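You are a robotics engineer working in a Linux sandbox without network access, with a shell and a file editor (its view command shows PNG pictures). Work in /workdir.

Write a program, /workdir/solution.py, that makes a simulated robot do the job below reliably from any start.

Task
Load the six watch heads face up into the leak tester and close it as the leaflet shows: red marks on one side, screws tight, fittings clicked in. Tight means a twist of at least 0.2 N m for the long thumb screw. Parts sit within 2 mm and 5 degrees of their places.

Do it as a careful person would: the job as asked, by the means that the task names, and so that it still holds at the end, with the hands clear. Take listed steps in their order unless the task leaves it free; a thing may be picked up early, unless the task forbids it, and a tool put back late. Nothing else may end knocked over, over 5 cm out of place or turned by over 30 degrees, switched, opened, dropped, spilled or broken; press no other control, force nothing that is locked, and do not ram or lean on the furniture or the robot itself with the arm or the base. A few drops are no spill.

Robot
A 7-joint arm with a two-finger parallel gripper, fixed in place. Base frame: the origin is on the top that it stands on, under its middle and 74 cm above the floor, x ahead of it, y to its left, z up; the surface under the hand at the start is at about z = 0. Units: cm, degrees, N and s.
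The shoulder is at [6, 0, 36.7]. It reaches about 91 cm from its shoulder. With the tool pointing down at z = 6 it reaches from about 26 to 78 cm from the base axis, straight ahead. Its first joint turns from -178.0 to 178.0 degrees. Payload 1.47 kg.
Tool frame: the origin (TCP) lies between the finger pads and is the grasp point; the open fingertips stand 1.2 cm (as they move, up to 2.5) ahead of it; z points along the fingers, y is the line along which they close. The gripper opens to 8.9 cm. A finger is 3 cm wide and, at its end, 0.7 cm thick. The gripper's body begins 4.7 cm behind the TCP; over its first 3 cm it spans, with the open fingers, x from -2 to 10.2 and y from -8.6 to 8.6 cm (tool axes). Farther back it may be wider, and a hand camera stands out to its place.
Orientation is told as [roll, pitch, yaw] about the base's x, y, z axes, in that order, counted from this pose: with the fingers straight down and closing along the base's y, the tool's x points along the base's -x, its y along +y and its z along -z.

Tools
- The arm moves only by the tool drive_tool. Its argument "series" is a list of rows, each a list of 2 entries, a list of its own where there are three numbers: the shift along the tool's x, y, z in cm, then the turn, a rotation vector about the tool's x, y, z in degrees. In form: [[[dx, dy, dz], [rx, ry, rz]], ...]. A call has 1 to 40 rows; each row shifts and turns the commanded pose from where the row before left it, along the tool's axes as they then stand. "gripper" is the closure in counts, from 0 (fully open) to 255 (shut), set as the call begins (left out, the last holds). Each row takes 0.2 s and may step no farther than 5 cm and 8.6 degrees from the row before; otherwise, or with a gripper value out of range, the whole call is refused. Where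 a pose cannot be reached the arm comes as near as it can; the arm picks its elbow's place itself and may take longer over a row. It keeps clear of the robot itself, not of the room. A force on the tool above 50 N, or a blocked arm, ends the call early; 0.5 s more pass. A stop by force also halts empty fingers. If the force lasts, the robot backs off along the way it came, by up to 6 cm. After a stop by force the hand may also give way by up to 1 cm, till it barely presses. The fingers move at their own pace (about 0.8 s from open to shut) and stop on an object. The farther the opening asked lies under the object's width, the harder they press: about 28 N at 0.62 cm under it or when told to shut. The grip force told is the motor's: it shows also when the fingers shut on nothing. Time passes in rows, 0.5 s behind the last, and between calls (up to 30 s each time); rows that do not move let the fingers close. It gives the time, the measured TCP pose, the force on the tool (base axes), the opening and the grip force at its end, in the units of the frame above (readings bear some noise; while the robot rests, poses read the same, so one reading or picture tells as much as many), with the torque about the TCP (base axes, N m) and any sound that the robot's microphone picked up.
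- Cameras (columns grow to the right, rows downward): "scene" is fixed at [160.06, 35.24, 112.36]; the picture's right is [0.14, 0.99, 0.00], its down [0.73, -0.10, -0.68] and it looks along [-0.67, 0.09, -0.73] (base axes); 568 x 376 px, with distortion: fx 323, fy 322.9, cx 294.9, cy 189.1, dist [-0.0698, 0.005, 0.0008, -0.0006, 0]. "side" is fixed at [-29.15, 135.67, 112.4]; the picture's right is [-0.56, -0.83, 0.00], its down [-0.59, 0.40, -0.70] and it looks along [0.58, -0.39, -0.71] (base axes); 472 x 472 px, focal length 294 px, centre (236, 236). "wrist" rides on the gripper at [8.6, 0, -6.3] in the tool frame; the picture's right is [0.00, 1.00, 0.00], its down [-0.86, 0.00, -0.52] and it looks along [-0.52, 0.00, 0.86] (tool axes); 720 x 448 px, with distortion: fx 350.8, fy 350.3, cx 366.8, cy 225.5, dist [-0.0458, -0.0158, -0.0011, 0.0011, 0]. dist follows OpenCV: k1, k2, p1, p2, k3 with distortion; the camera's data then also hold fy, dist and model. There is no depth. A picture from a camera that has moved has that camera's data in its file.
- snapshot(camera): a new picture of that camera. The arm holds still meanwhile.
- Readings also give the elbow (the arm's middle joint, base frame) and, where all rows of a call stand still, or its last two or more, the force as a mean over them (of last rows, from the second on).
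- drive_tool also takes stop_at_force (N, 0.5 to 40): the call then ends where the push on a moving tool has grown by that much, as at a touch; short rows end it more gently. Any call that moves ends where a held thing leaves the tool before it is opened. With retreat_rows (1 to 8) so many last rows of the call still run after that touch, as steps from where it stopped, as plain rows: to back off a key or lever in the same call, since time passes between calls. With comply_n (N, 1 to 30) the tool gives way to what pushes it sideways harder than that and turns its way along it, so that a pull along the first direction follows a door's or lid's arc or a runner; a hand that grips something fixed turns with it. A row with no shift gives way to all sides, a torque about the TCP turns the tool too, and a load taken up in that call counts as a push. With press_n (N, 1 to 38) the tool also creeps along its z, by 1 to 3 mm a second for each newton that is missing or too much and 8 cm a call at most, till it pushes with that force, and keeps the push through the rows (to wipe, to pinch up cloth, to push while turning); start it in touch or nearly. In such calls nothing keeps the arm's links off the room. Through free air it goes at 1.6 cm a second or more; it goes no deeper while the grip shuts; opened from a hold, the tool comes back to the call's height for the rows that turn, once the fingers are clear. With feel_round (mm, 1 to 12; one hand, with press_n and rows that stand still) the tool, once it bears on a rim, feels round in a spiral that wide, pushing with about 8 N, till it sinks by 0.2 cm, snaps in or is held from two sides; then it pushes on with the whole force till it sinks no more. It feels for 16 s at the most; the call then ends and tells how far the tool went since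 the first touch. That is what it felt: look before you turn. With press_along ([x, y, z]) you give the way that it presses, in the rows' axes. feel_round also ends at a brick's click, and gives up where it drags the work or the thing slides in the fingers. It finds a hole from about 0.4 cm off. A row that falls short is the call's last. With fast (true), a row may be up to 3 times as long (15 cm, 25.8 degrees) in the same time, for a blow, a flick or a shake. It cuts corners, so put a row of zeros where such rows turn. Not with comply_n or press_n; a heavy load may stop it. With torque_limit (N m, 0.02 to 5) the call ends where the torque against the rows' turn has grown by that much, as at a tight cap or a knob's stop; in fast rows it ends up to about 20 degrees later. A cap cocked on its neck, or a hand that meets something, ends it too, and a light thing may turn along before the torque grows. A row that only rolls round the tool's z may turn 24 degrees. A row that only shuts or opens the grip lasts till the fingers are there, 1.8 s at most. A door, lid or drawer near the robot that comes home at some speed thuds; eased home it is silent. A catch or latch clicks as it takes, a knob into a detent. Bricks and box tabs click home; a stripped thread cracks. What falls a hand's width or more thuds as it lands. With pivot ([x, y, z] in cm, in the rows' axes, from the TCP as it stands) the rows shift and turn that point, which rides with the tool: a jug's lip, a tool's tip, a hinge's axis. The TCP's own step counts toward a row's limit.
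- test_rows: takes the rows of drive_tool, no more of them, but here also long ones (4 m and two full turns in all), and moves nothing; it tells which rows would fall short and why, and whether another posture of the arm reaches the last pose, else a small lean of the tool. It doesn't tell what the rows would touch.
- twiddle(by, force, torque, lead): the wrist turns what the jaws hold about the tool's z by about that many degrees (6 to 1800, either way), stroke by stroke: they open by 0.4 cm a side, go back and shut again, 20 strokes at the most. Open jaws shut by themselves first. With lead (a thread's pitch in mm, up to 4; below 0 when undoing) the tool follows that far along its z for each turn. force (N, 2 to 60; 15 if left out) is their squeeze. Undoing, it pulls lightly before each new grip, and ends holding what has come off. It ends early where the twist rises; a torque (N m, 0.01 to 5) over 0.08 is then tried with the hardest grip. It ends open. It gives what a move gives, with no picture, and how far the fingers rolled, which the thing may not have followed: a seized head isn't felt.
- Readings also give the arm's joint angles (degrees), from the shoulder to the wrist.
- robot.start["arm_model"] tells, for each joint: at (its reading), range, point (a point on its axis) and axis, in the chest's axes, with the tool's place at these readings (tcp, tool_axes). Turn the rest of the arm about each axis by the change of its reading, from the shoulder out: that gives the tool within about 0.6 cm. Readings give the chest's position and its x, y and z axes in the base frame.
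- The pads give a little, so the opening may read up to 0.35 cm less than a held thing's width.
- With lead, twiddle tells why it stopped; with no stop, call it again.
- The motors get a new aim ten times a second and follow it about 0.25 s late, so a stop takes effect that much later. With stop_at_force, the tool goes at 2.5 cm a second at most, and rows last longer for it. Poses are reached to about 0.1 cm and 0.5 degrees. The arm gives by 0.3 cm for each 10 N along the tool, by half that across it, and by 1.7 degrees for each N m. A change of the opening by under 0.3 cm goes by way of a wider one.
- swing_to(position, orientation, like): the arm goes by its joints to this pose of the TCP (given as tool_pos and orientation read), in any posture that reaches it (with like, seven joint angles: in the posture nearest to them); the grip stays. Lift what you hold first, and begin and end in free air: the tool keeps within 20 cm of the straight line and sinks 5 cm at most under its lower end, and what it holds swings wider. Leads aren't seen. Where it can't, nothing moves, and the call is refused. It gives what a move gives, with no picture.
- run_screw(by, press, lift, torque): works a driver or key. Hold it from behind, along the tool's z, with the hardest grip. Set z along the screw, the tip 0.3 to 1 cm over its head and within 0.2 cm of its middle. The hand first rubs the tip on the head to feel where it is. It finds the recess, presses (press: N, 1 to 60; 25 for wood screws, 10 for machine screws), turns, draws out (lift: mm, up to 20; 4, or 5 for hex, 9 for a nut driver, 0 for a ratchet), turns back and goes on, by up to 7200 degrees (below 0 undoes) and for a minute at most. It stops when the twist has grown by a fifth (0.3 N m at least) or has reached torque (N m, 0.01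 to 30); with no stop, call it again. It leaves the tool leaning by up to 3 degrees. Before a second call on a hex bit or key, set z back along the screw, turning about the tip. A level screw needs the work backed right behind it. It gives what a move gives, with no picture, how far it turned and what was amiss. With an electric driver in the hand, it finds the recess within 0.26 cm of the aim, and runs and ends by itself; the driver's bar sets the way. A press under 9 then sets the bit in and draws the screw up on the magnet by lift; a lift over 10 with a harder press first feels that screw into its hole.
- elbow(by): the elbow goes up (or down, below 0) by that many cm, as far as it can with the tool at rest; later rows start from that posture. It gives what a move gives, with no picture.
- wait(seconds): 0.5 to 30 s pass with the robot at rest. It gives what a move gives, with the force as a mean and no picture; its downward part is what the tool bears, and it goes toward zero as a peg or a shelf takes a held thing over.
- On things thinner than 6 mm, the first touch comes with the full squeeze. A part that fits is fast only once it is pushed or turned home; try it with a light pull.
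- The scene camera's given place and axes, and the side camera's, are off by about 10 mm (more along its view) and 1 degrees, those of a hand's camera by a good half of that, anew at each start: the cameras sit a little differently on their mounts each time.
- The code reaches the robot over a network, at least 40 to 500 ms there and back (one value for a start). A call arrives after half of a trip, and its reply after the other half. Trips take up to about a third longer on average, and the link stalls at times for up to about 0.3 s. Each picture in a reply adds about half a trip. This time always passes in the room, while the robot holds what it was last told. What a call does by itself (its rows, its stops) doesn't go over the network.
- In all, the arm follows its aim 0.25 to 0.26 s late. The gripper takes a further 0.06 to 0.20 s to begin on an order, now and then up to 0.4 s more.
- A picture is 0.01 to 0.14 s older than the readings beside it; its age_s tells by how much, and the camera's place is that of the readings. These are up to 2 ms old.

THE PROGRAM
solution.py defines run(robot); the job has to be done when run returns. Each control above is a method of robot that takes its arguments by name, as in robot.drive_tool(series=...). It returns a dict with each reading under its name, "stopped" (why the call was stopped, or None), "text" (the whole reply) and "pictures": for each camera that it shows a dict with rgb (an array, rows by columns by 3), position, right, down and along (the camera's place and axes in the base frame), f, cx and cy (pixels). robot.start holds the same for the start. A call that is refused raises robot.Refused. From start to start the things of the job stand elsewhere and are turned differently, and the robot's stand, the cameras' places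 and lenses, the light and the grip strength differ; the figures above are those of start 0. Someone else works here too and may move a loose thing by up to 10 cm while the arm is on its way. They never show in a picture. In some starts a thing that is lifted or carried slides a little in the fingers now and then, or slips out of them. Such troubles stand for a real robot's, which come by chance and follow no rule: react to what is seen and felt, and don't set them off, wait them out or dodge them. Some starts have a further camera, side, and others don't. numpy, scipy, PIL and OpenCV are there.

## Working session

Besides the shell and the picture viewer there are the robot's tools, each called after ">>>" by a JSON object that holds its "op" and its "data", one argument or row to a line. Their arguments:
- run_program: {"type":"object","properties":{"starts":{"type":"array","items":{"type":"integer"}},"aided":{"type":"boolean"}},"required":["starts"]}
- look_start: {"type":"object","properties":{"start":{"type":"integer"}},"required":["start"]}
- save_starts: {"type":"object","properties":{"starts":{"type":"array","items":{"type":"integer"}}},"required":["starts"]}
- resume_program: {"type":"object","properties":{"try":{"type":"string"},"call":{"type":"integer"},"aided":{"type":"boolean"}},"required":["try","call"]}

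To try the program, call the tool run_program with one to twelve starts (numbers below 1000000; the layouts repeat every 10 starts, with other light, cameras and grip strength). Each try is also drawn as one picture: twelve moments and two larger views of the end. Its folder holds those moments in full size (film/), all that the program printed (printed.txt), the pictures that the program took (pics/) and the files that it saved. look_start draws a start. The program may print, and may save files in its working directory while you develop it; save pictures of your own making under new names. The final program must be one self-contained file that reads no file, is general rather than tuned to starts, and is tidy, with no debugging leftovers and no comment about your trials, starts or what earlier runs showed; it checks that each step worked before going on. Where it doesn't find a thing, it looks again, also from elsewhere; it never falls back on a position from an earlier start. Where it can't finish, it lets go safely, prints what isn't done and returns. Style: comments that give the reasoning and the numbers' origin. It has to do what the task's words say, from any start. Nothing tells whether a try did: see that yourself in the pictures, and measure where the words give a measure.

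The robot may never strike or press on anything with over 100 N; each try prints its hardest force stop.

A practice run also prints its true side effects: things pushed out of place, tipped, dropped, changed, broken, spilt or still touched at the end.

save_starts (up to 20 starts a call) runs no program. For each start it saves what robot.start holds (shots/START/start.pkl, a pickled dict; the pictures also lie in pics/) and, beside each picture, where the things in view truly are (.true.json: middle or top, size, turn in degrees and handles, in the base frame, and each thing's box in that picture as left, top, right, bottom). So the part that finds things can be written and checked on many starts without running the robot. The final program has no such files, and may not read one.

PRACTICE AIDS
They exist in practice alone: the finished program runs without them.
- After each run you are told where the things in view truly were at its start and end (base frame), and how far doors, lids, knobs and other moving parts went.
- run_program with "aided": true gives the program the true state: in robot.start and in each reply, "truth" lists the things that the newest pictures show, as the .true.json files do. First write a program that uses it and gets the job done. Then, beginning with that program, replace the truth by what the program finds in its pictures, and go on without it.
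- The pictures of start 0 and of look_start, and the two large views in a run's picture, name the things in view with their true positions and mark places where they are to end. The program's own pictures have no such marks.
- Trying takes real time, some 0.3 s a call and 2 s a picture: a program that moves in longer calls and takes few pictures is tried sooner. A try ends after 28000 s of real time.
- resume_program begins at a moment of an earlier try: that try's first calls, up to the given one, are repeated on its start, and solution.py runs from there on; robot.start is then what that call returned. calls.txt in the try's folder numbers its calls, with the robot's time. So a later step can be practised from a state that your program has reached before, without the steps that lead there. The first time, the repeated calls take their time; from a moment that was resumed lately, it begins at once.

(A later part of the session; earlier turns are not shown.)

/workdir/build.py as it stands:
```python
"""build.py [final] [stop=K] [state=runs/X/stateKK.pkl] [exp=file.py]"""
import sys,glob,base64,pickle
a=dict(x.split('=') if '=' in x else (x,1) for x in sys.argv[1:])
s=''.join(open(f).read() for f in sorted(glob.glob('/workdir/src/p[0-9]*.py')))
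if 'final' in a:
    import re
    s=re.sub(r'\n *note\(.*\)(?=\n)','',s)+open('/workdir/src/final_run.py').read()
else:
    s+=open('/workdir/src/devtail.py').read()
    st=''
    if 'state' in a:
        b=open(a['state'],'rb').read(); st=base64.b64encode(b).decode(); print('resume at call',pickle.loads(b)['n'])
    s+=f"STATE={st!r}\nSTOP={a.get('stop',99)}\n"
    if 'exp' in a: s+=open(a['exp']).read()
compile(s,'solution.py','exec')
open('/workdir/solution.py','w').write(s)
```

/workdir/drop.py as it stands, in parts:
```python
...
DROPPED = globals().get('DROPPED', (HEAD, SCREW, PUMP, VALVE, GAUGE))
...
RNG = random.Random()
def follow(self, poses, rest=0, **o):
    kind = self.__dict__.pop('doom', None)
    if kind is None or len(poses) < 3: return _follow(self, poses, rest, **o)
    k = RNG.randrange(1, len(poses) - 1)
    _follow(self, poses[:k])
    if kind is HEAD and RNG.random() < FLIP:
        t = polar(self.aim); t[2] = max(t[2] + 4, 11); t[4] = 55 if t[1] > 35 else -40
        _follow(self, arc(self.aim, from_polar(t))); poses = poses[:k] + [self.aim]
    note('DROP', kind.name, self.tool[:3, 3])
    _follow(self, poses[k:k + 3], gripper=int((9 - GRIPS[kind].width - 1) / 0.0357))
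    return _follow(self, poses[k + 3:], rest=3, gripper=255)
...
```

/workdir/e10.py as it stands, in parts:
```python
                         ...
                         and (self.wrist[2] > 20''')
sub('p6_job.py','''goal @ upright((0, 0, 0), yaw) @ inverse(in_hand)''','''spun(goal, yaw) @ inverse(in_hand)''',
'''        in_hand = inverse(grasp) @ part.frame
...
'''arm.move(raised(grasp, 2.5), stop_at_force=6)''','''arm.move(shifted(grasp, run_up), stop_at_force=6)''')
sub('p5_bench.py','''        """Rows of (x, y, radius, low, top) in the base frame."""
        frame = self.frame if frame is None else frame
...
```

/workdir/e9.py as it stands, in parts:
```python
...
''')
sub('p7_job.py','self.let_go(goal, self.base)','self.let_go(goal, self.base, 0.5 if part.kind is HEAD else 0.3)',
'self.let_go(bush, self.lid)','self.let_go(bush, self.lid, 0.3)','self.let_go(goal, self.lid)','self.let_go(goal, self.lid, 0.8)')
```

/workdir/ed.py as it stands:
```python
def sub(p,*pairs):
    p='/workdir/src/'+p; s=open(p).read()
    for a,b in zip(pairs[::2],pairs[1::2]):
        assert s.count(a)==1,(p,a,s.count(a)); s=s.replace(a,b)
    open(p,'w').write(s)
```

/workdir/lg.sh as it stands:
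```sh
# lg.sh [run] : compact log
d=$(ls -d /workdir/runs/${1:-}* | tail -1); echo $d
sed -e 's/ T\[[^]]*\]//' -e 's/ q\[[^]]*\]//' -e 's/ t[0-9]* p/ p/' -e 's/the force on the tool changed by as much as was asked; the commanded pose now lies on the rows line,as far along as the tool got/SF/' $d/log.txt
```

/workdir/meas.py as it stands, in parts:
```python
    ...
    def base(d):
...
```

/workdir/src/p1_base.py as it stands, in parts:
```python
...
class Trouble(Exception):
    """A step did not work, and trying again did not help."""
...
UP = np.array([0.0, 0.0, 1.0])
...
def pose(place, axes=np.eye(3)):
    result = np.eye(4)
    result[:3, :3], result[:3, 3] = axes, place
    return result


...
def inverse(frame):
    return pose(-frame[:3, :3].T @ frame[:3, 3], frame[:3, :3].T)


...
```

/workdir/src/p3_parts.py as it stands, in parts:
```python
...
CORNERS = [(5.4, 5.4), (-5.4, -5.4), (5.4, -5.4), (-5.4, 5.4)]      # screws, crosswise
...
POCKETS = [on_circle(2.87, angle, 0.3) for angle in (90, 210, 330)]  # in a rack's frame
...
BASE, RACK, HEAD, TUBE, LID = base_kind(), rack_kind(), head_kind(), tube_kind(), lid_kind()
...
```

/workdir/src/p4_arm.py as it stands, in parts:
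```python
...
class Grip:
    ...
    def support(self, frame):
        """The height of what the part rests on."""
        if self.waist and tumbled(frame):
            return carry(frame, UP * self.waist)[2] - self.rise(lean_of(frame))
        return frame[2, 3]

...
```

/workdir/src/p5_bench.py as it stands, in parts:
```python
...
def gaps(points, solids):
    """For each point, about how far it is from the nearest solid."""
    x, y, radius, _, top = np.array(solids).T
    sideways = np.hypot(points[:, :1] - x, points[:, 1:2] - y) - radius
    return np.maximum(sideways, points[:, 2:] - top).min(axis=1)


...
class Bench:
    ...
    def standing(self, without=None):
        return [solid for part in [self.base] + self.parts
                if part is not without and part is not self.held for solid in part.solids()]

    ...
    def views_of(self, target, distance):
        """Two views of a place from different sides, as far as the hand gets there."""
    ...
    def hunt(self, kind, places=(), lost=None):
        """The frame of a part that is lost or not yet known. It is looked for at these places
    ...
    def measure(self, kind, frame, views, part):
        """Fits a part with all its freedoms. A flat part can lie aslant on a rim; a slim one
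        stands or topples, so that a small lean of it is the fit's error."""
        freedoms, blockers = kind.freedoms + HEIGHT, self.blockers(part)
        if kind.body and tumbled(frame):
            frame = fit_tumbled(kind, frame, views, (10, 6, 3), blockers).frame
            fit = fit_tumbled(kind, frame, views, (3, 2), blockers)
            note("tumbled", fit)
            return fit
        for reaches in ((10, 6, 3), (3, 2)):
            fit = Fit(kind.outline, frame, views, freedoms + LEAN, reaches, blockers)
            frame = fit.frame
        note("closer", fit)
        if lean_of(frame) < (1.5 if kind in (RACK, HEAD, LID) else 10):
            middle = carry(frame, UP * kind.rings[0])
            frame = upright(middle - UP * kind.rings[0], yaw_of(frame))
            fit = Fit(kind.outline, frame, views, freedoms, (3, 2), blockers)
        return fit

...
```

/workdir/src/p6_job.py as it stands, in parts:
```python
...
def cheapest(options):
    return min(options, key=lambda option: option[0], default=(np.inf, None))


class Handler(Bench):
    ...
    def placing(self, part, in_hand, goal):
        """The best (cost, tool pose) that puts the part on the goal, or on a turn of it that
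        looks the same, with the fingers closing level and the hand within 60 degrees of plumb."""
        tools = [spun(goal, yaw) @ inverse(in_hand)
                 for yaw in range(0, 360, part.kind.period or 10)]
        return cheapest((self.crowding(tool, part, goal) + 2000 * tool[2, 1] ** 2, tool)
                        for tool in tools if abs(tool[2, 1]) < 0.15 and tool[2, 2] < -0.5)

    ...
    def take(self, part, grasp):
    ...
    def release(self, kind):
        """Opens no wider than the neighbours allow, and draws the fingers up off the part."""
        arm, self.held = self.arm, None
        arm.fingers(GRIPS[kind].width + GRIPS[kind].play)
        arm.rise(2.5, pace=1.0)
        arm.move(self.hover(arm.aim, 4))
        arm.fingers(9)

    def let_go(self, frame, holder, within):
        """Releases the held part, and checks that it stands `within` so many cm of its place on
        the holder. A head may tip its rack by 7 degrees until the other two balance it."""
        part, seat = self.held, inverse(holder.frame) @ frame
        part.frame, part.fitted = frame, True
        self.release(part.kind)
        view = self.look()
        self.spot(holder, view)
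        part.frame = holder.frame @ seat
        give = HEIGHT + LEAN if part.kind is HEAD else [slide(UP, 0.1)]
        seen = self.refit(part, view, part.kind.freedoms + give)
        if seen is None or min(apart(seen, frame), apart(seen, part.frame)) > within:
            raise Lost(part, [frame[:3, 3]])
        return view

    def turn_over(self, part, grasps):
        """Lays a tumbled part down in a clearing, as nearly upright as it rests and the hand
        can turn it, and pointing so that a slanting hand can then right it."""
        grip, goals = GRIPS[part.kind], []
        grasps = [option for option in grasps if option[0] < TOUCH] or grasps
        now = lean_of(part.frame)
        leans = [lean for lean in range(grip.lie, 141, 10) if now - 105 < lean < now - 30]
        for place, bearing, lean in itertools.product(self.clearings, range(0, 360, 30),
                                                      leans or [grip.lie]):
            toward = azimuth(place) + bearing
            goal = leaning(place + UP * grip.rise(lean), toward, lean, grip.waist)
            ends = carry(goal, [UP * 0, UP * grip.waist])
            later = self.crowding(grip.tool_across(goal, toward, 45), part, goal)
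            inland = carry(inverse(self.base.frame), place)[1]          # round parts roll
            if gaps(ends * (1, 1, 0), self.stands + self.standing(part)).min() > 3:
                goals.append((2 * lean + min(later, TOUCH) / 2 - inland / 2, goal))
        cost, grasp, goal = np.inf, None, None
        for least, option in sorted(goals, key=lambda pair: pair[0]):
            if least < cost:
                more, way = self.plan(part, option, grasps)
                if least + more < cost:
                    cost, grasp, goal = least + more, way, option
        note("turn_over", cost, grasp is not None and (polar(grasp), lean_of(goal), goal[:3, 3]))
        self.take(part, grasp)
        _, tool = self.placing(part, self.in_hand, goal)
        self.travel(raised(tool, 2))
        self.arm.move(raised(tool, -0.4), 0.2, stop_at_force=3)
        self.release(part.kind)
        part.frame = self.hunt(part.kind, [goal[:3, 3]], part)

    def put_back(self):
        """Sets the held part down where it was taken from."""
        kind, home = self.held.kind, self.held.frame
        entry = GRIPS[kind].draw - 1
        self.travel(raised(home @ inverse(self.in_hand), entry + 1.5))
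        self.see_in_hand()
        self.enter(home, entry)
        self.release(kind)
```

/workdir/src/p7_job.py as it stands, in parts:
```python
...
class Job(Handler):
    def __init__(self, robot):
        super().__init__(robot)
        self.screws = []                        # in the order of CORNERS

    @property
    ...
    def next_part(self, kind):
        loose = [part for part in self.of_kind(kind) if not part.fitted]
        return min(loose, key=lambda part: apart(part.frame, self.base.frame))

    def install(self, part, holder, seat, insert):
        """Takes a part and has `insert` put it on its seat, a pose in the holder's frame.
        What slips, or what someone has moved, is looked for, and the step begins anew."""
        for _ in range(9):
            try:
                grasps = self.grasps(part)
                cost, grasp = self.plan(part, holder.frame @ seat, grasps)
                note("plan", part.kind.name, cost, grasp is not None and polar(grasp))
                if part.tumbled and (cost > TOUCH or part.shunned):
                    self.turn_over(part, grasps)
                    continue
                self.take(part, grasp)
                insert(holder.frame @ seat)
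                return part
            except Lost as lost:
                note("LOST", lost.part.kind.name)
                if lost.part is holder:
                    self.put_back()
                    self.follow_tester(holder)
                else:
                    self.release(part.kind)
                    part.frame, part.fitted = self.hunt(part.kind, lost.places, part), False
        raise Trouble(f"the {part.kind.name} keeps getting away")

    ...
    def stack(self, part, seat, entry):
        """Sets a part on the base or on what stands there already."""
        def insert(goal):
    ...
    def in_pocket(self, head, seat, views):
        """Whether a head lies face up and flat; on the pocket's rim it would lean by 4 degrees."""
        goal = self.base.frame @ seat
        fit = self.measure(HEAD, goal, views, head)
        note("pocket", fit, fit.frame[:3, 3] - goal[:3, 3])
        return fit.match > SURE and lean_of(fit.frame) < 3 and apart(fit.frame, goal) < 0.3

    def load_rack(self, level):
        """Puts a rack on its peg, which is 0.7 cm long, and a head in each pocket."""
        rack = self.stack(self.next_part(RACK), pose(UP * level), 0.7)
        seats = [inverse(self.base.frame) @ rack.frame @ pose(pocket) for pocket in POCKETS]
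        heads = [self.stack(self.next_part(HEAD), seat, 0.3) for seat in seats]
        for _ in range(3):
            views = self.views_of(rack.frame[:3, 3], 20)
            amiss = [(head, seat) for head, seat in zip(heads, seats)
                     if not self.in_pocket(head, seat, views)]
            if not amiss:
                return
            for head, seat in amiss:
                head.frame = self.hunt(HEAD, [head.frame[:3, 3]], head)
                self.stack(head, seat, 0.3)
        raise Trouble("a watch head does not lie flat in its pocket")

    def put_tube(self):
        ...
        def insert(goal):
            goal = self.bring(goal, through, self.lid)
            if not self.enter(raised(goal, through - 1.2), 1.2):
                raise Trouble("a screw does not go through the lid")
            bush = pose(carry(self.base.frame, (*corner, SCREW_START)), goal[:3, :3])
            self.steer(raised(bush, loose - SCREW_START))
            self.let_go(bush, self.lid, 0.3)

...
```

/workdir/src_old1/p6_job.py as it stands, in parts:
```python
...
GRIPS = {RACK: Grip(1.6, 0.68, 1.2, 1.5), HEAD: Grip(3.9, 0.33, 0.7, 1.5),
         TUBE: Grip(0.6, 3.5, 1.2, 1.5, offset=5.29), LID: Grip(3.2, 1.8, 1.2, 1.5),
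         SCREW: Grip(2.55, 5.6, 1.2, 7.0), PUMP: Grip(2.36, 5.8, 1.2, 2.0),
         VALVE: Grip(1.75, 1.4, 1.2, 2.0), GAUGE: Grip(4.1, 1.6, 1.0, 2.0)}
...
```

```bash
cd /workdir; for r in 71 75; do sh lg.sh 029_start$r | awk '/^[0-9]+ /{n=$1} /^# (DROP|OK|FAIL|LOST|plan|closer|hunt|UNTW|===)|^#T (round|clear|blue|leak)/{print n, $0} /passed its limit|blocked|drive.*OOR|leant/{print}' | sed -e 's/array(//g' -e 's/  */ /g' | cut -c1-210 | sed -n '/STEP 4/,$p'; echo; done
```

```text
167 # === STEP 4 the tube call 167
167 # plan chamber tube 0.00 [-83.27 35.54 6.57 0. 0. 3.27]
175 # DROP chamber tube [ 19.13 -38.37 13.13]
177 # LOST chamber tube
183 #T round watch rack [33.6, -36.0, 4.4] yaw 2.0 tilt 18 z [1.5, 7.3]
183 #T clear chamber tube [23.7, -36.9, 3.8] yaw 4.0 tilt 8 z [0.6, 7.1]
186 # hunt chamber tube [ 15.34 -34.39 0. ] <[ 23.97 -36.88 1.32] y179.9 l7.6 m0.86 n456> <[ 23.97 -36.88 1.32] y180.0 l7.6 m0.85 n456> <[ 23.97 -36.88 1.32] y0.1 l7.6 m0.85 n455>
190 # closer <[ 23.96 -36.86 1.31] y179.9 l7.7 m0.89 n419>
194 # hunt chamber tube [ 24.05 -36.38 0. ] <[ 23.97 -36.85 1.31] y179.9 l7.6 m0.88 n458> <[ 23.97 -36.85 1.31] y-0.1 l7.6 m0.88 n458> <[ 23.97 -36.85 1.31] y0.0 l7.6 m0.88 n458>
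198 # closer <[ 23.98 -36.87 1.34] y179.9 l7.8 m0.88 n419>
203 # hunt chamber tube [ 33.94 -36.03 0. ] <[ 23.98 -36.83 1.35] y0.1 l7.5 m0.82 n542> <[ 23.98 -36.83 1.35] y179.9 l7.5 m0.82 n541> <[ 23.98 -36.83 1.35] y0.0 l7.5 m0.82 n542>
207 # closer <[ 23.97 -36.88 1.34] y0.1 l7.7 m0.87 n421>
212 # hunt chamber tube [ 58.93 -38.13 0. ]
217 # hunt chamber tube [ 8.93 -37.93 0. ] <[ 24. -36.89 1.25] y0.0 l7.6 m0.84 n435> <[ 24. -36.89 1.26] y0.1 l7.6 m0.83 n435> <[ 24. -36.89 1.25] y0.2 l7.6 m0.83 n435>
223 # closer <[ 23.98 -36.87 1.32] y0.0 l7.7 m0.90 n420>
228 # hunt chamber tube [ 33.93 -38.03 0. ] <[ 23.99 -36.83 1.34] y179.9 l7.5 m0.84 n548> <[ 23.99 -36.83 1.34] y179.9 l7.5 m0.84 n548> <[ 23.99 -36.83 1.35] y0.1 l7.5 m0.84 n548>
234 # closer <[ 23.96 -36.86 1.31] y179.9 l7.8 m0.88 n421>
238 # hunt chamber tube [ 58.89 -50.13 0. ]
243 # hunt chamber tube [ 8.89 -49.93 0. ] <[ 24.07 -36.84 1.2 ] y164.7 l7.8 m0.78 n471> <[ 24.07 -36.84 1.2 ] y149.9 l7.8 m0.78 n472>
247 # closer <[ 23.98 -36.85 1.31] y164.7 l7.7 m0.87 n421>
251 # hunt chamber tube [ 33.89 -50.03 0. ] <[ 23.99 -36.81 1.3 ] y149.4 l7.5 m0.76 n439> <[ 23.99 -36.81 1.3 ] y0.1 l7.5 m0.76 n436> <[ 23.99 -36.81 1.3 ] y0.1 l7.5 m0.76 n436>
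255 # closer <[ 23.98 -36.87 1.31] y149.5 l7.7 m0.89 n417>
255 # FAIL chamber tube a chamber tube is nowhere to be seen part.frame, part.fitted = self.hunt(part.kind, lost.places, part), False ~~~~~~~~~^^^^^^^^^^^^^^^^^^^^^^^^^^^^^^ File "solution.py", line 1207, in hu
255 # === STEP 5 the lid call 255
255 # plan lid 0.82 [-100.64 33.33 4.86 0. 0. 74.81]
263 # DROP lid [ 23.44 -38.6 11.16]
265 # LOST lid
272 #T round watch rack [33.7, -36.0, 4.5] yaw 1.0 tilt 19 z [1.6, 7.4]
272 #T blue chamber lid [24.8, -37.9, 8.0] yaw 8.0 tilt 11 z [5.1, 11.0]
275 # hunt lid [ -0.21 -32.83 0. ]
279 # hunt lid [ 10.56 -37.57 0. ] <[ 25.16 -37.92 6.44] y7.3 l11.2 m0.99 n413> <[ 25.16 -37.92 6.44] y7.3 l11.2 m0.99 n413>
284 # closer <[ 25.12 -37.88 6.42] y7.3 l11.3 m0.95 n566>
284 # plan lid 5.41 [-64.64 41.78 10.74 -4.67 0.25 42.42]
292 # DROP lid [ 27.06 -37.34 12.15]
294 # LOST lid
300 #T clear chamber tube [23.2, -36.5, 3.7] yaw 6.0 tilt 7 z [0.6, 6.9]
300 #T blue chamber lid [39.9, -46.7, 2.8] yaw -3.0 tilt 15 z [-0.6, 6.2]
302 # hunt lid [ 25.09 -37.64 0. ] <[ 39.84 -46.4 1.18] y-3.3 l15.3 m0.92 n357> <[ 39.84 -46.4 1.18] y-3.3 l15.3 m0.91 n357> <[ 39.84 -46.4 1.18] y-3.3 l15.3 m0.91 n357>
307 # closer <[ 39.86 -46.36 1.28] y-3.4 l15.2 m1.00 n595>
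307 # plan lid 1.36 [-54.47 58.33 5.38 -15.18 -1.37 51.49]
317 #T blue chamber lid [33.9, -36.2, 9.2] yaw 0.0 tilt 0 z [7.6, 10.9]
331 #T round watch rack [33.9, -36.0, 4.3] yaw 1.0 tilt 6 z [2.5, 6.1]
331 #T blue chamber lid [37.5, -46.1, 2.9] yaw -12.0 tilt 16 z [-0.6, 6.3]
331 # LOST lid
339 # hunt lid [ 33.94 -36.03 5.6 ] <[ 37.57 -45.77 1.25] y-12.1 l15.7 m0.94 n543> <[ 37.57 -45.77 1.25] y-12.1 l15.7 m0.94 n543> <[ 37.57 -45.77 1.25] y-12.1 l15.7 m0.94 n543>
345 # closer <[ 37.59 -45.72 1.31] y-12.0 l15.7 m0.97 n558>
345 # plan lid 1.11 [-56.26 56.32 5.4 -15.69 0.94 43.96]
365 #T blue chamber lid [33.9, -36.0, 7.6] yaw 0.0 tilt 3 z [5.6, 9.5]
371 #T blue chamber lid [33.9, -36.1, 7.8] yaw 0.0 tilt 0 z [6.2, 9.5]
377 #T blue chamber lid [34.2, -36.0, 7.8] yaw 0.0 tilt 0 z [6.2, 9.5]
383 #T blue chamber lid [34.0, -35.9, 7.9] yaw 0.0 tilt 0 z [6.2, 9.5]
411 #T blue chamber lid [34.2, -35.8, 7.8] yaw 0.0 tilt 0 z [6.2, 9.5]
419 #T blue chamber lid [33.9, -35.8, 7.8] yaw 0.0 tilt 0 z [6.1, 9.5]
433 #T blue chamber lid [33.6, -36.0, 7.8] yaw 0.0 tilt 0 z [6.2, 9.4]
447 #T blue chamber lid [34.0, -36.3, 7.8] yaw 0.0 tilt 0 z [6.2, 9.5]
453 # FAIL lid the lid does not go on ~~~~~~~~^^^^^^^^^^^^^^^^^^^^^^^^^^^^^^^^^^ File "solution.py", line 1536, in install insert(holder.frame @ seat) ~~~~~~^^^^^^^^^^^^^^^^^^^^^ File "solution.py", line 1564, 

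209 # === STEP 4 the tube call 209
209 # plan chamber tube 0.00 [-68.09 52.28 6.57 0. 0. -1.91]
218 # DROP chamber tube [ 29.14 -42. 13.13]
220 # LOST chamber tube
226 #T clear chamber tube [31.1, -38.9, 3.0] yaw 112.0 tilt 6 z [-0.1, 6.2]
229 # hunt chamber tube [ 30.74 -46.59 0. ] <[ 31.03 -39.15 0.52] y105.3 l5.3 m0.81 n529> <[ 31.03 -39.15 0.52] y105.2 l5.3 m0.81 n530> <[ 31.03 -39.15 0.52] y105.1 l5.3 m0.81 n530>
234 # closer <[ 31.07 -39.16 0.54] y105.3 l5.6 m0.91 n455>
239 # hunt chamber tube [ 34.69 -36.23 0. ] <[ 31.08 -39.17 0.52] y120.4 l5.7 m0.95 n492> <[ 31.08 -39.17 0.52] y150.7 l5.7 m0.95 n493> <[ 31.08 -39.17 0.52] y-0.0 l5.7 m0.94 n493>
244 # closer <[ 31.08 -39.16 0.52] y120.4 l5.6 m0.91 n454>
250 # hunt chamber tube [37.87 -1. 0. ]
255 # hunt chamber tube [ 38.07 -51. 0. ] <[ 31.02 -39.17 0.5 ] y-0.0 l5.2 m0.83 n506> <[ 31.02 -39.17 0.5 ] y-0.0 l5.2 m0.83 n506> <[ 31.02 -39.17 0.5 ] y105.2 l5.2 m0.83 n506>
260 # closer <[ 31.09 -39.17 0.54] y-0.0 l5.6 m0.90 n453>
265 # hunt chamber tube [ 37.97 -26. 0. ] <[ 31.1 -39.21 0.51] y-178.2 l5.6 m0.94 n448> <[ 31.1 -39.22 0.51] y-164.0 l5.6 m0.94 n447> <[ 31.09 -39.22 0.51] y-0.0 l5.6 m0.94 n449>
270 # closer <[ 31.1 -39.17 0.53] y-178.2 l5.6 m0.92 n451>
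274 # hunt chamber tube [49.87 -0.95 0. ]
279 # hunt chamber tube [ 50.07 -50.95 0. ] <[ 30.86 -39.12 0.34] y0.0 l5.4 m0.73 n299>
284 # closer <[ 31.08 -39.17 0.53] y-0.0 l5.6 m0.91 n454>
288 # hunt chamber tube [ 49.97 -25.95 0. ] <[ 31.01 -39.26 0.42] y-0.1 l5.6 m0.88 n420> <[ 31.01 -39.26 0.42] y-0.1 l5.6 m0.88 n420>
293 # closer <[ 31.07 -39.16 0.52] y-0.1 l5.6 m0.91 n455>
293 # FAIL chamber tube a chamber tube is nowhere to be seen part.frame, part.fitted = self.hunt(part.kind, lost.places, part), False ~~~~~~~~~^^^^^^^^^^^^^^^^^^^^^^^^^^^^^^ File "solution.py", line 1207, in hu
293 # === STEP 5 the lid call 293
293 # plan lid 0.06 [-67.93 67.21 4.86 0. 0. 10.8 ]
301 # DROP lid [ 31.11 -62.11 8.96]
303 # LOST lid
309 #T blue chamber lid [32.5, -59.1, 2.2] yaw 92.0 tilt 0 z [0.6, 3.8]
312 # hunt lid [ 31.21 -62.3 0. ] <[ 32.49 -59.12 0.61] y92.7 l0.3 m0.95 n568> <[ 32.49 -59.12 0.61] y92.7 l0.3 m0.95 n568> <[ 32.49 -59.12 0.61] y92.7 l0.3 m0.95 n568>
317 # closer <[ 32.51 -59.13 0.61] y92.7 l0.1 m0.96 n574>
317 # plan lid 0.10 [-65.85 64.8 4.86 0. 0. -1.48]
325 # DROP lid [ 37.44 -38.42 11.29]
327 # LOST lid
333 #T blue chamber lid [42.3, -37.1, 4.0] yaw 89.0 tilt 24 z [-0.5, 8.6]
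336 # hunt lid [ 32.51 -59.11 0. ]
340 # hunt lid [ 36.7 -45.32 0. ] <[ 41.6 -37.12 2.55] y87.5 l24.1 m0.93 n509> <[ 41.6 -37.12 2.55] y87.5 l24.1 m0.93 n509> <[ 41.59 -37.12 2.55] y87.5 l24.1 m0.93 n509>
345 # closer <[ 41.63 -37.15 2.58] y87.4 l24.2 m0.99 n571>
345 # plan lid 0.87 [-44.62 52.48 6.46 24.17 0.4 -36.89]
354 #T blue chamber lid [35.8, -25.8, 9.3] yaw 90.0 tilt 0 z [7.7, 11.0]
368 #T blue chamber lid [35.9, -26.1, 7.0] yaw 90.0 tilt 0 z [5.3, 8.6]
368 # OK lid
```

```bash
cd /workdir && cat > e12.py <<'EOF'
from ed import sub
sub('p5_bench.py','''(1.5 if kind in (RACK, HEAD, LID) else 10)''','''(1.5 if kind in (RACK, HEAD, TUBE, LID) else 10)''',
'''A flat part can lie aslant on a rim; a slim one''','''A wide part can lie aslant on a rim; a slim one''')
EOF
python3 e12.py && python3 - <<'EOF'
s=open('/workdir/drop.py').read()
s=s.replace("k = RNG.randrange(1, len(poses) - 1)","k = RNG.randrange(max(1, int(len(poses) * globals().get('LATE', 0))), len(poses) - 1)")
open('/workdir/drop.py','w').write(s)
open('/workdir/dropbig.py','w').write("PLAN=(0,1,2,3,4,5); DROPPED=(TUBE,LID); HEADS=3; TIMES=2; LATE=0.4\n"+s)
EOF
python3 build.py exp=dropbig.py stop=6
```

```text
(no output)
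```

>>> {"op": "run_program", "data": {
  "starts": [72,73,85,87],
  "aided": true
}}

```text
start 72: the program ran to its end; ended at 741 s after 369 calls; force stops 0; side effects: none; picture: runs/030_start72/film.png
truly, at the start (base frame, cm): round watch rack middle [0.7, -46.5, 1.8], turned 1.0 degrees; round watch rack middle [15.1, -46.3, 1.8], turned 1.0 degrees; clear chamber tube middle [15.9, -31.7, 3.1], turned 1.0 degrees; blue chamber lid middle [0.3, -31.9, 2.2], turned 1.0 degrees; sealed watch head middle [51.8, -50.7, 1.5], turned 68.0 degrees; sealed watch head middle [59.3, -51.1, 1.5], turned 91.0 degrees; sealed watch head middle [66.7, -51.4, 1.5], turned 114.0 degrees; sealed watch head middle [52.1, -43.8, 1.5], turned 137.0 degrees; sealed watch head middle [59.5, -44.1, 1.5], turned 160.0 degrees; sealed watch head middle [67.0, -44.4, 1.5], turned -177.0 degrees; long thumb screw middle [51.8, -29.0, 4.4], turned -2.0 degrees; long thumb screw middle [57.4, -29.3, 4.4], turned -2.0 degrees; long thumb screw middle [63.0, -29.5, 4.4], turned -2.0 degrees; long thumb screw middle [68.6, -29.7, 4.4], turned -2.0 degrees; pressure gauge middle [59.9, -36.4, 2.4], turned -2.0 degrees; red bleed valve middle [52.4, -36.1, 2.3], turned -2.0 degrees
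truly, at the end (base frame, cm): round watch rack middle [34.0, -36.0, 4.2], turned -1.0 degrees; round watch rack middle [34.0, -36.0, 2.4], turned 0.0 degrees; clear chamber tube middle [34.1, -36.0, 3.7], turned 26.0 degrees; blue chamber lid middle [34.1, -36.0, 7.2], turned 0.0 degrees; sealed watch head middle [31.6, -37.4, 2.0], turned -2.0 degrees; sealed watch head middle [34.0, -33.2, 3.8], turned 59.0 degrees; sealed watch head middle [36.6, -37.5, 3.8], turned 107.0 degrees; sealed watch head middle [33.9, -33.2, 2.0], turned 117.0 degrees; sealed watch head middle [36.5, -37.4, 2.0], turned 169.0 degrees; sealed watch head middle [31.4, -37.3, 3.8], turned 141.0 degrees; long thumb screw middle [51.8, -29.0, 4.4], turned -2.0 degrees; long thumb screw middle [57.4, -29.3, 4.4], turned -2.0 degrees; long thumb screw middle [63.0, -29.5, 4.4], turned -2.0 degrees; long thumb screw middle [68.6, -29.7, 4.4], turned -2.0 degrees; pressure gauge middle [59.9, -36.4, 2.4], turned -2.0 degrees; red bleed valve middle [52.4, -36.1, 2.3], turned -2.0 degrees

start 73: the program ran to its end; ended at 626 s after 352 calls; force stops 0; side effects: none; picture: runs/030_start73/film.png
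truly, at the start (base frame, cm): round watch rack middle [86.7, 3.6, 1.8], turned 179.0 degrees; round watch rack middle [72.3, 3.9, 1.8], turned 179.0 degrees; clear chamber tube middle [71.0, -10.6, 3.1], turned 179.0 degrees; blue chamber lid middle [86.6, -11.0, 2.2], turned 179.0 degrees; sealed watch head middle [35.0, 5.2, 1.5], turned -110.0 degrees; sealed watch head middle [27.5, 5.2, 1.5], turned -87.0 degrees; sealed watch head middle [20.0, 5.2, 1.5], turned -64.0 degrees; sealed watch head middle [35.0, -1.8, 1.5], turned -41.0 degrees; sealed watch head middle [27.5, -1.8, 1.5], turned -18.0 degrees; sealed watch head middle [20.0, -1.8, 1.5], turned 5.0 degrees; long thumb screw middle [35.9, -16.5, 4.4], turned -180.0 degrees; long thumb screw middle [30.3, -16.5, 4.4], turned -180.0 degrees; long thumb screw middle [24.7, -16.5, 4.4], turned -180.0 degrees; long thumb screw middle [19.1, -16.5, 4.4], turned -180.0 degrees; pressure gauge middle [27.5, -9.5, 2.4], turned -180.0 degrees; red bleed valve middle [35.0, -9.5, 2.3], turned -180.0 degrees
truly, at the end (base frame, cm): round watch rack middle [51.0, -9.0, 4.2], turned -180.0 degrees; round watch rack middle [51.0, -9.0, 2.4], turned 180.0 degrees; clear chamber tube middle [51.0, -9.0, 3.7], turned -94.0 degrees; blue chamber lid middle [51.0, -9.0, 7.2], turned -180.0 degrees; sealed watch head middle [51.0, -11.9, 2.0], turned -180.0 degrees; sealed watch head middle [48.3, -7.3, 4.0], turned -120.0 degrees; sealed watch head middle [53.4, -7.5, 3.8], turned -82.0 degrees; sealed watch head middle [48.5, -7.7, 2.0], turned -50.0 degrees; sealed watch head middle [53.5, -7.5, 2.0], turned 13.0 degrees; sealed watch head middle [50.9, -11.8, 3.8], turned -63.0 degrees; long thumb screw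 middle [35.9, -16.5, 4.4], turned -180.0 degrees; long thumb screw middle [30.3, -16.5, 4.4], turned -180.0 degrees; long thumb screw middle [24.7, -16.5, 4.4], turned -180.0 degrees; long thumb screw middle [19.1, -16.5, 4.4], turned -180.0 degrees; pressure gauge middle [27.5, -9.5, 2.4], turned -180.0 degrees; red bleed valve middle [35.0, -9.5, 2.3], turned -180.0 degrees

start 85: the program ran to its end; ended at 625 s after 360 calls; force stops 0; side effects: none; picture: runs/030_start85/film.png
truly, at the start (base frame, cm): round watch rack middle [45.8, -61.4, 1.8], turned 93.0 degrees; round watch rack middle [45.1, -47.0, 1.8], turned 93.0 degrees; clear chamber tube middle [30.5, -46.7, 3.1], turned 93.0 degrees; blue chamber lid middle [31.2, -62.3, 2.2], turned 93.0 degrees; sealed watch head middle [51.8, -8.9, 1.5], turned 162.0 degrees; sealed watch head middle [51.5, -1.4, 1.5], turned -175.0 degrees; sealed watch head middle [51.2, 6.1, 1.5], turned -152.0 degrees; sealed watch head middle [44.8, -9.2, 1.5], turned -129.0 degrees; sealed watch head middle [44.5, -1.7, 1.5], turned -106.0 degrees; sealed watch head middle [44.2, 5.8, 1.5], turned -83.0 degrees; long thumb screw middle [30.2, -10.8, 4.4], turned 92.0 degrees; long thumb screw middle [29.9, -5.2, 4.4], turned 92.0 degrees; long thumb screw middle [29.7, 0.4, 4.4], turned 92.0 degrees; long thumb screw middle [29.4, 6.0, 4.4], turned 92.0 degrees; pressure gauge middle [36.8, -2.1, 2.4], turned 92.0 degrees; red bleed valve middle [37.1, -9.6, 2.3], turned 92.0 degrees
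truly, at the end (base frame, cm): round watch rack middle [36.0, -26.0, 4.2], turned 90.0 degrees; round watch rack middle [36.0, -26.0, 2.4], turned 90.0 degrees; clear chamber tube middle [36.0, -26.0, 3.7], turned 80.0 degrees; blue chamber lid middle [36.1, -26.0, 7.2], turned 90.0 degrees; sealed watch head middle [37.5, -28.6, 2.0], turned 142.0 degrees; sealed watch head middle [33.2, -26.0, 2.0], turned -149.0 degrees; long thumb screw middle [30.2, -10.8, 4.4], turned 92.0 degrees; long thumb screw middle [29.9, -5.2, 4.4], turned 92.0 degrees; long thumb screw middle [29.7, 0.4, 4.4], turned 92.0 degrees; long thumb screw middle [29.4, 6.0, 4.4], turned 92.0 degrees; pressure gauge middle [36.8, -2.1, 2.4], turned 92.0 degrees; red bleed valve middle [37.1, -9.6, 2.3], turned 92.0 degrees; black hand pump middle [36.5, 5.4, 4.8], turned 92.0 degrees; leak tester base middle [36.0, -26.0, 1.2], turned 90.0 degrees; fittings board middle [41.3, -1.9, 3.2], turned 92.0 degrees; chamber parts board middle [37.7, -54.6, 0.3], turned 93.0 degrees

start 87: the program ran to its end; ended at 439 s after 258 calls; force stops 0; side effects: none; picture: runs/030_start87/film.png
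truly, at the start (base frame, cm): round watch rack middle [76.0, -9.8, 1.8], turned 139.0 degrees; round watch rack middle [65.1, -0.4, 1.8], turned 139.0 degrees; clear chamber tube middle [54.8, -10.8, 3.1], turned 139.0 degrees; blue chamber lid middle [66.6, -21.0, 2.2], turned 139.0 degrees; sealed watch head middle [40.7, 31.8, 1.5], turned -155.0 degrees; sealed watch head middle [35.4, 37.1, 1.5], turned -132.0 degrees; sealed watch head middle [30.1, 42.4, 1.5], turned -109.0 degrees; sealed watch head middle [35.7, 26.9, 1.5], turned -86.0 degrees; sealed watch head middle [30.4, 32.2, 1.5], turned -63.0 degrees; sealed watch head middle [25.1, 37.5, 1.5], turned -40.0 degrees; long thumb screw middle [26.0, 15.8, 4.4], turned 135.0 degrees; long thumb screw middle [22.0, 19.8, 4.4], turned 135.0 degrees; long thumb screw middle [18.0, 23.8, 4.4], turned 135.0 degrees; long thumb screw middle [14.1, 27.7, 4.4], turned 135.0 degrees; pressure gauge middle [25.0, 26.7, 2.4], turned 135.0 degrees; red bleed valve middle [30.3, 21.4, 2.3], turned 135.0 degrees
truly, at the end (base frame, cm): round watch rack middle [42.7, 11.0, 4.2], turned 133.0 degrees; round watch rack middle [42.7, 10.9, 2.4], turned 133.0 degrees; clear chamber tube middle [47.5, -6.4, 3.0], turned -178.0 degrees; blue chamber lid middle [66.6, -21.0, 2.2], turned 139.0 degrees; sealed watch head middle [41.9, 13.8, 3.8], turned 136.0 degrees; sealed watch head middle [45.4, 10.2, 3.8], turned 174.0 degrees; sealed watch head middle [40.5, 9.1, 3.8], turned -28.0 degrees; long thumb screw middle [26.0, 15.8, 4.4], turned 135.0 degrees; long thumb screw middle [22.0, 19.8, 4.4], turned 135.0 degrees; long thumb screw middle [18.0, 23.8, 4.4], turned 135.0 degrees; long thumb screw middle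 [14.1, 27.7, 4.4], turned 135.0 degrees; pressure gauge middle [25.0, 26.7, 2.4], turned 135.0 degrees; red bleed valve middle [30.3, 21.4, 2.3], turned 135.0 degrees; black hand pump middle [19.7, 32.0, 4.8], turned 135.0 degrees; leak tester base middle [42.7, 10.9, 1.2], turned 133.0 degrees; leak tester leaflet middle [31.4, -22.5, 13.3], turned 150.0 degrees
# === STEP 4 the tube call 202 in possible
    lowest = min(GRIPS[kind].support(fit.frame), fit.frame[2, 3])
                 ~~~~~^^^^^^
KeyError: <<run_path>.Kind object at 0x7f7602d09940>
```

```bash
cd /workdir; for r in 72 73 85 87; do sh lg.sh 030_start$r | awk '/^[0-9]+ /{n=$1} /^# (DROP|OK|FAIL|LOST|plan|closer|hunt|UNTW|===)|^#T (round|clear|blue|leak|sealed)/{print n, $0} /passed its limit|blocked|drive.*OOR|leant/{print}' | sed -e 's/array(//g' -e 's/  */ /g' | cut -c1-130 | sed -n '/STEP 4/,$p'; echo; done
```

```text
233 # === STEP 4 the tube call 233
233 # plan chamber tube 0.72 [-63.54 32.44 6.57 0. 0. 3.54]
241 # DROP chamber tube [ 30.65 -32.18 13.37]
243 # LOST chamber tube
250 #T clear chamber tube [26.8, -33.9, 5.0] yaw 6.0 tilt 23 z [-0.2, 10.2]
250 #T sealed watch head [34.2, -33.1, 3.8] yaw 59.0 tilt 0 z [3.3, 4.4]
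250 #T sealed watch head [36.4, -37.5, 3.8] yaw 103.0 tilt 0 z [3.3, 4.4]
253 # hunt chamber tube [ 15.88 -31.55 0. ] <[ 27.72 -34.18 2.68] y-1.0 l22.8 m0.77 n393> <[ 27.72 -34.18 2.69] y150.1 l22.9 m0.75
257 # closer <[ 27.72 -34.24 2.7 ] y-1.0 l22.8 m0.74 n550>
257 # plan chamber tube 9.05 [-59.21 43.65 10.23 17.51 -0.21 87.34]
266 # DROP chamber tube [ 30.53 -39.55 14.85]
268 # LOST chamber tube
274 #T clear chamber tube [31.6, -35.6, 5.3] yaw -32.0 tilt 18 z [0.7, 10.0]
274 #T sealed watch head [31.4, -37.3, 3.8] yaw 141.0 tilt 0 z [3.3, 4.4]
277 # hunt chamber tube [ 27.79 -34.25 0. ] <[ 32.37 -35.68 2.95] y-180.0 l18.5 m0.63 n462> <[ 32.37 -35.68 2.95] y-179.9 l18.5 m0
281 # closer <[ 32.36 -35.68 2.92] y-179.9 l18.2 m0.66 n489>
281 # plan chamber tube 6.87 [-53.26 47.79 10.32 -15.9 1. -77.66]
290 #T clear chamber tube [33.9, -35.7, 9.2] yaw 26.0 tilt 0 z [6.7, 11.7]
300 #T clear chamber tube [34.0, -36.0, 3.7] yaw 26.0 tilt 0 z [1.2, 6.2]
300 # OK chamber tube
300 # === STEP 5 the lid call 300
300 # plan lid 0.69 [-100.25 32.44 4.86 0. 0. 71.27]
308 # DROP lid [ 13.82 -37.81 12.22]
310 # LOST lid
316 #T blue chamber lid [14.6, -37.8, 2.2] yaw -2.0 tilt 0 z [0.6, 3.8]
319 # hunt lid [ 0.23 -31.96 0. ] <[ 14.64 -37.76 0.56] y-1.6 l0.2 m0.96 n448> <[ 14.64 -37.76 0.56] y-1.6 l0.2 m0.96 n448> <[ 14.
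323 # closer <[ 14.61 -37.81 0.6 ] y-1.6 l0.2 m0.95 n570>
323 # plan lid 0.32 [-77.17 38.78 4.85 0. 0. 45.57]
331 # DROP lid [ 20.73 -38.1 12.27]
333 # LOST lid
339 #T blue chamber lid [21.8, -37.8, 2.7] yaw 2.0 tilt 6 z [0.4, 5.1]
342 # hunt lid [ 14.64 -37.83 0. ] <[ 22. -37.77 1.16] y1.8 l6.2 m0.94 n556> <[ 22. -37.77 1.16] y1.8 l6.2 m0.94 n556> <[ 22. -37.
347 # closer <[ 22.01 -37.78 1.15] y1.8 l6.3 m0.91 n529>
347 # plan lid 3.42 [-67.63 40.84 5.38 -2.84 5.66 39.27]
358 #T blue chamber lid [34.2, -36.0, 9.3] yaw 0.0 tilt 0 z [7.7, 11.0]
369 #T blue chamber lid [34.1, -36.0, 7.2] yaw 0.0 tilt 0 z [5.6, 8.8]
369 # OK lid

190 # === STEP 4 the tube call 190
190 # plan chamber tube 0.67 [-4.75 65.21 6.57 0. 0. 4.75]
198 # DROP chamber tube [61.05 -4.53 13.01]
200 # LOST chamber tube
206 #T clear chamber tube [60.1, -3.4, 4.6] yaw -152.0 tilt 25 z [-1.0, 10.1]
206 #T sealed watch head [51.0, -11.8, 3.8] yaw -62.0 tilt 0 z [3.3, 4.4]
209 # hunt chamber tube [ 70.98 -10.65 0. ] <[59.78 -4.45 2.22] y106.1 l24.4 m0.59 n460> <[59.78 -4.45 2.22] y106.1 l24.5 m0.59 n4
214 # closer <[59.86 -4.42 2.23] y106.0 l24.5 m0.78 n497>
214 # plan chamber tube 2.27 [ 2.8 55.46 5.47 24.5 -0.95 -14.56]
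222 # DROP chamber tube [61.39 2.66 12.89]
224 # LOST chamber tube
230 #T clear chamber tube [56.3, -4.5, 4.5] yaw -140.0 tilt 24 z [-0.2, 9.3]
230 #T sealed watch head [48.2, -7.0, 4.0] yaw -120.0 tilt 6 z [3.2, 4.9]
233 # hunt chamber tube [59.78 -4.39 0. ] <[55.58 -5.28 2.24] y45.0 l24.1 m0.77 n508> <[55.59 -5.28 2.24] y60.4 l24.0 m0.77 n506> 
238 # closer <[55.59 -5.26 2.2 ] y45.0 l24.0 m0.83 n458>
238 # plan chamber tube 1.22 [ -0.11 54.71 5.5 24.03 0.33 -44.88]
248 #T clear chamber tube [50.9, -9.0, 9.3] yaw -94.0 tilt 0 z [6.7, 11.8]
258 #T clear chamber tube [51.0, -9.0, 6.5] yaw -94.0 tilt 2 z [3.7, 9.2]
258 #T sealed watch head [48.0, -6.9, 3.8] yaw -119.0 tilt 8 z [2.9, 4.6]
258 #T sealed watch head [53.3, -7.5, 4.0] yaw -82.0 tilt 7 z [3.1, 4.8]
258 #T sealed watch head [50.9, -11.8, 4.2] yaw -63.0 tilt 7 z [3.4, 5.0]
265 #T sealed watch head [48.0, -7.0, 3.7] yaw -119.0 tilt 7 z [2.9, 4.6]
271 #T clear chamber tube [51.2, -9.0, 6.5] yaw -94.0 tilt 2 z [3.8, 9.2]
281 #T clear chamber tube [51.0, -8.9, 3.7] yaw -94.0 tilt 0 z [1.2, 6.2]
281 #T sealed watch head [48.3, -7.3, 4.0] yaw -120.0 tilt 5 z [3.2, 4.7]
281 # OK chamber tube
281 # === STEP 5 the lid call 281
281 # plan lid 34.95 [-7.75 80.97 5.28 0. 30. -3.24]
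289 # DROP lid [58.61 -9.9 12.71]
291 # LOST lid
298 #T blue chamber lid [59.7, -10.3, 5.4] yaw 179.0 tilt 42 z [-0.4, 11.3]
301 # hunt lid [ 86.59 -11.03 0. ]
306 # hunt lid [ 74.67 -10.84 0. ] <[ 58.59 -10.3 4.27] y176.9 l42.3 m0.92 n323> <[ 58.6 -10.3 4.3] y176.9 l42.7 m0.92 n323> <[ 58
311 # closer <[ 58.59 -10.22 4.2 ] y176.9 l42.2 m0.91 n559>
311 # plan lid 20.37 [-10.78 56.86 7.37 12.34 -25.45 -12.65]
319 # DROP lid [56.5 -9.79 13.93]
321 # LOST lid
327 #T blue chamber lid [55.4, -9.7, 7.8] yaw 175.0 tilt 0 z [6.2, 9.4]
330 # hunt lid [ 58.57 -10.22 0. ] <[55.33 -9.73 6.15] y175.2 l0.1 m0.99 n512> <[55.33 -9.73 6.15] y175.2 l0.2 m0.99 n512> <[55.33
335 # closer <[55.36 -9.71 6.19] y175.2 l0.3 m0.97 n574>
335 # plan lid 0.00 [-11.14 50.3 10.44 0. 0. -3.63]
344 #T blue chamber lid [51.0, -8.9, 9.4] yaw -180.0 tilt 0 z [7.8, 11.1]
352 #T blue chamber lid [51.0, -9.0, 7.2] yaw -180.0 tilt 0 z [5.6, 8.8]
352 # OK lid

219 # === STEP 4 the tube call 219
219 # plan chamber tube 0.68 [-68.03 52.35 6.57 0. 0. -1.97]
227 # DROP chamber tube [ 29. -42.58 12.96]
229 # LOST chamber tube
235 #T clear chamber tube [28.8, -38.9, 3.4] yaw 122.0 tilt 3 z [0.5, 6.3]
238 # hunt chamber tube [ 30.35 -46.66 0. ] <[ 28.82 -38.73 0.91] y0.0 l3.3 m0.79 n509> <[ 28.82 -38.73 0.91] y0.0 l3.3 m0.79 n509
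243 # closer <[ 28.85 -38.72 0.92] y0.0 l3.3 m0.86 n465>
243 # plan chamber tube 1.16 [-63.68 49.38 6.58 -3.26 -0.24 53.69]
251 # DROP chamber tube [ 27.96 -44.13 13.32]
253 # LOST chamber tube
259 #T clear chamber tube [29.4, -40.4, 3.1] yaw 119.0 tilt 0 z [0.6, 5.6]
262 # hunt chamber tube [ 28.67 -38.72 0. ] <[ 29.43 -40.39 0.6 ] y0.0 l0.2 m0.89 n413> <[ 29.43 -40.39 0.6 ] y164.8 l0.2 m0.90 n4
267 # closer <[ 29.42 -40.39 0.6 ] y0.0 l0.3 m0.90 n418>
267 # plan chamber tube 1.09 [-53.4 46.08 6.56 0. 0. 3.4 ]
276 #T clear chamber tube [36.0, -25.9, 9.2] yaw 79.0 tilt 0 z [6.7, 11.7]
290 #T clear chamber tube [36.0, -26.0, 3.7] yaw 79.0 tilt 0 z [1.2, 6.2]
290 # OK chamber tube
290 # === STEP 5 the lid call 290
290 # plan lid 0.06 [-67.88 67.27 4.86 0. 0. 10.84]
298 # DROP lid [ 37.53 -32.33 12.6 ]
300 # LOST lid
306 #T blue chamber lid [39.8, -34.8, 5.3] yaw 93.0 tilt 39 z [-0.5, 11.0]
309 # hunt lid [ 31.41 -62.12 0. ] <[ 39.56 -33.66 3.95] y95.4 l38.7 m0.94 n134> <[ 39.54 -33.7 3.93] y95.8 l37.8 m0.93 n134> <[ 3
314 # closer <[ 39.68 -33.74 3.98] y95.2 l39.5 m0.90 n553>
314 # plan lid 19.01 [-46.91 49.87 7.26 18.5 -35.52 -64.77]
322 # DROP lid [ 39.59 -34.72 13.67]
324 # LOST lid
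330 #T blue chamber lid [42.4, -38.3, 2.7] yaw 96.0 tilt 6 z [0.3, 5.2]
332 # hunt lid [ 39.85 -33.69 0. ] <[ 42.45 -38.1 1.1 ] y96.1 l6.4 m0.94 n578> <[ 42.45 -38.1 1.1 ] y96.1 l6.4 m0.94 n578> <[ 42.4
337 # closer <[ 42.43 -38.1 1.13] y96.1 l6.2 m0.95 n577>
337 # plan lid 2.95 [-46.52 53.12 5.36 -2.22 -5.8 -7.33]
346 #T blue chamber lid [36.2, -26.0, 9.4] yaw 90.0 tilt 0 z [7.7, 11.0]
360 #T blue chamber lid [36.1, -26.0, 7.2] yaw 90.0 tilt 0 z [5.6, 8.8]
360 # OK lid

202 # === STEP 4 the tube call 202
202 # plan chamber tube 0.71 [-18.63 49.6 6.57 0. 0. -1.37]
210 # DROP chamber tube [51.14 -9.27 13.01]
212 # LOST chamber tube
218 #T clear chamber tube [47.5, -6.4, 3.4] yaw 180.0 tilt 3 z [0.5, 6.4]
221 # hunt chamber tube [ 54.69 -10.84 0. ] <[47.39 -6.36 0.86] y-90.3 l3.4 m0.79 n509> <[47.38 -6.36 0.86] y-0.0 l3.4 m0.79 n510>
226 # closer <[47.42 -6.32 0.9 ] y-90.3 l3.3 m0.91 n440>
226 # plan chamber tube 0.99 [-14.23 45.61 6.55 -3.32 -0.07 43.86]
234 # DROP chamber tube [48.08 -4.14 13.16]
237 # UNTWIST [0.0, 7.9, 2.2, 145.3, -3.5, 26.5, -9.7]
241 #T round watch rack [42.7, 11.0, 4.2] yaw 133.0 tilt 0 z [3.0, 5.4]
241 #T round watch rack [42.7, 10.9, 2.4] yaw 133.0 tilt 0 z [1.2, 3.6]
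241 #T clear chamber tube [43.7, 7.0, 8.6] yaw 168.0 tilt 1 z [6.0, 11.2]
241 #T sealed watch head [40.6, 8.9, 2.0] yaw -151.0 tilt 0 z [1.5, 2.6]
241 #T sealed watch head [41.9, 13.8, 3.8] yaw 136.0 tilt 0 z [3.3, 4.4]
241 #T sealed watch head [45.4, 10.2, 3.8] yaw 174.0 tilt 0 z [3.3, 4.4]
241 #T sealed watch head [42.0, 13.7, 2.0] yaw -52.0 tilt 0 z [1.5, 2.6]
241 #T sealed watch head [45.5, 10.1, 2.0] yaw -129.0 tilt 0 z [1.5, 2.6]
241 #T sealed watch head [40.5, 9.1, 3.8] yaw -28.0 tilt 0 z [3.3, 4.4]
241 # LOST tester base
243 #T clear chamber tube [47.5, -6.3, 5.5] yaw -178.0 tilt 3 z [2.7, 8.4]
252 #T clear chamber tube [47.5, -6.4, 3.0] yaw -178.0 tilt 5 z [-0.2, 6.1]
```

```bash
cd /workdir && cat > e13.py <<'EOF'
from ed import sub
sub('p5_bench.py','''            lowest = min(GRIPS[kind].support(fit.frame), fit.frame[2, 3])
''','''            lowest = min(GRIPS[kind].support(fit.frame) if kind.body else np.inf, fit.frame[2, 3])
''')
sub('p6_job.py','''    def put_back(self):
        """Sets the held part down where it was taken from."""
''','''    def park(self):
        """Sets the large part that is held down in a clearing."""
        part, solids = self.held, self.stands + self.standing()
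        _, tool = cheapest(self.placing(part, self.in_hand, pose(place))
                           for place in self.clearings if gaps(place[None], solids) > 6.2)
        if tool is not None:
            part.frame = tool @ self.in_hand
        self.put_back()

    def put_back(self):
        """Sets the held part down where it was taken from."""
''')
sub('p7_job.py','''        self.screws = []                        # in the order of CORNERS
''','''        self.loaded = []                        # (head, seat) in the rack that is on top
        self.screws = []                        # in the order of CORNERS
''',
'''        What slips, or what someone has moved, is looked for, and the step begins anew."""
        for _ in range(9):
''','''        What slips, or what someone has moved, is looked for, and the step begins anew.
        A falling rack or tube can strike the heads, so they are seen to before it hides them."""
        struck = False
        for _ in range(9):
''',
'''                self.take(part, grasp)
                insert(holder.frame @ seat)
''','''                self.take(part, grasp)
                if struck:
                    self.park()
                    self.settle_heads()
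                    struck = False
                    continue
                insert(holder.frame @ seat)
''',
'''                else:
                    self.release(part.kind)
''','''                else:
                    struck |= bool(self.loaded and self.held and part.kind in (RACK, TUBE))
                    self.release(part.kind)
''',
'''    def load_rack(self, level):
        """Puts a rack on its peg, which is 0.7 cm long, and a head in each pocket."""
        rack = self.stack(self.next_part(RACK), pose(UP * level), 0.7)
        seats = [inverse(self.base.frame) @ rack.frame @ pose(pocket) for pocket in POCKETS]
        heads = [self.stack(self.next_part(HEAD), seat, 0.3) for seat in seats]
        for _ in range(3):
            views = self.views_of(rack.frame[:3, 3], 20)
            amiss = [(head, seat) for head, seat in zip(heads, seats)
                     if not self.in_pocket(head, seat, views)]
            if not amiss:
                return
            for head, seat in amiss:
                head.frame = self.hunt(HEAD, [head.frame[:3, 3]], head)
                self.stack(head, seat, 0.3)
        raise Trouble("a watch head does not lie flat in its pocket")
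''','''    def settle_heads(self):
        """Looks at the heads on top from close up, and sets those anew that are not right."""
        for _ in range(4):
            views = self.views_of(self.base.frame[:3, 3] + UP * self.loaded[0][1][2, 3], 20)
            amiss = [(head, seat) for head, seat in self.loaded
                     if not self.in_pocket(head, seat, views)]
            if not amiss:
                return
            for head, seat in amiss:
                head.frame = self.hunt(HEAD, [head.frame[:3, 3]], head)
                self.stack(head, seat, 0.3)
        raise Trouble("a watch head does not lie flat in its pocket")

    def load_rack(self, level):
        """Puts a rack on its peg, which is 0.7 cm long, and a head in each pocket."""
        rack = self.stack(self.next_part(RACK), pose(UP * level), 0.7)
        seats = [inverse(self.base.frame) @ rack.frame @ pose(pocket) for pocket in POCKETS]
        self.loaded = [(self.stack(self.next_part(HEAD), seat, 0.3), seat) for seat in seats]
        self.settle_heads()
''')
EOF
python3 e13.py && grep -n "views\[0\]" src/*.py
```

```text
src/p2_vision.py:212:        mount = views[0].mount
src/p2_vision.py:241:        slack = max(1, 0.07 * views[0].lens["f"] / distance)
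```

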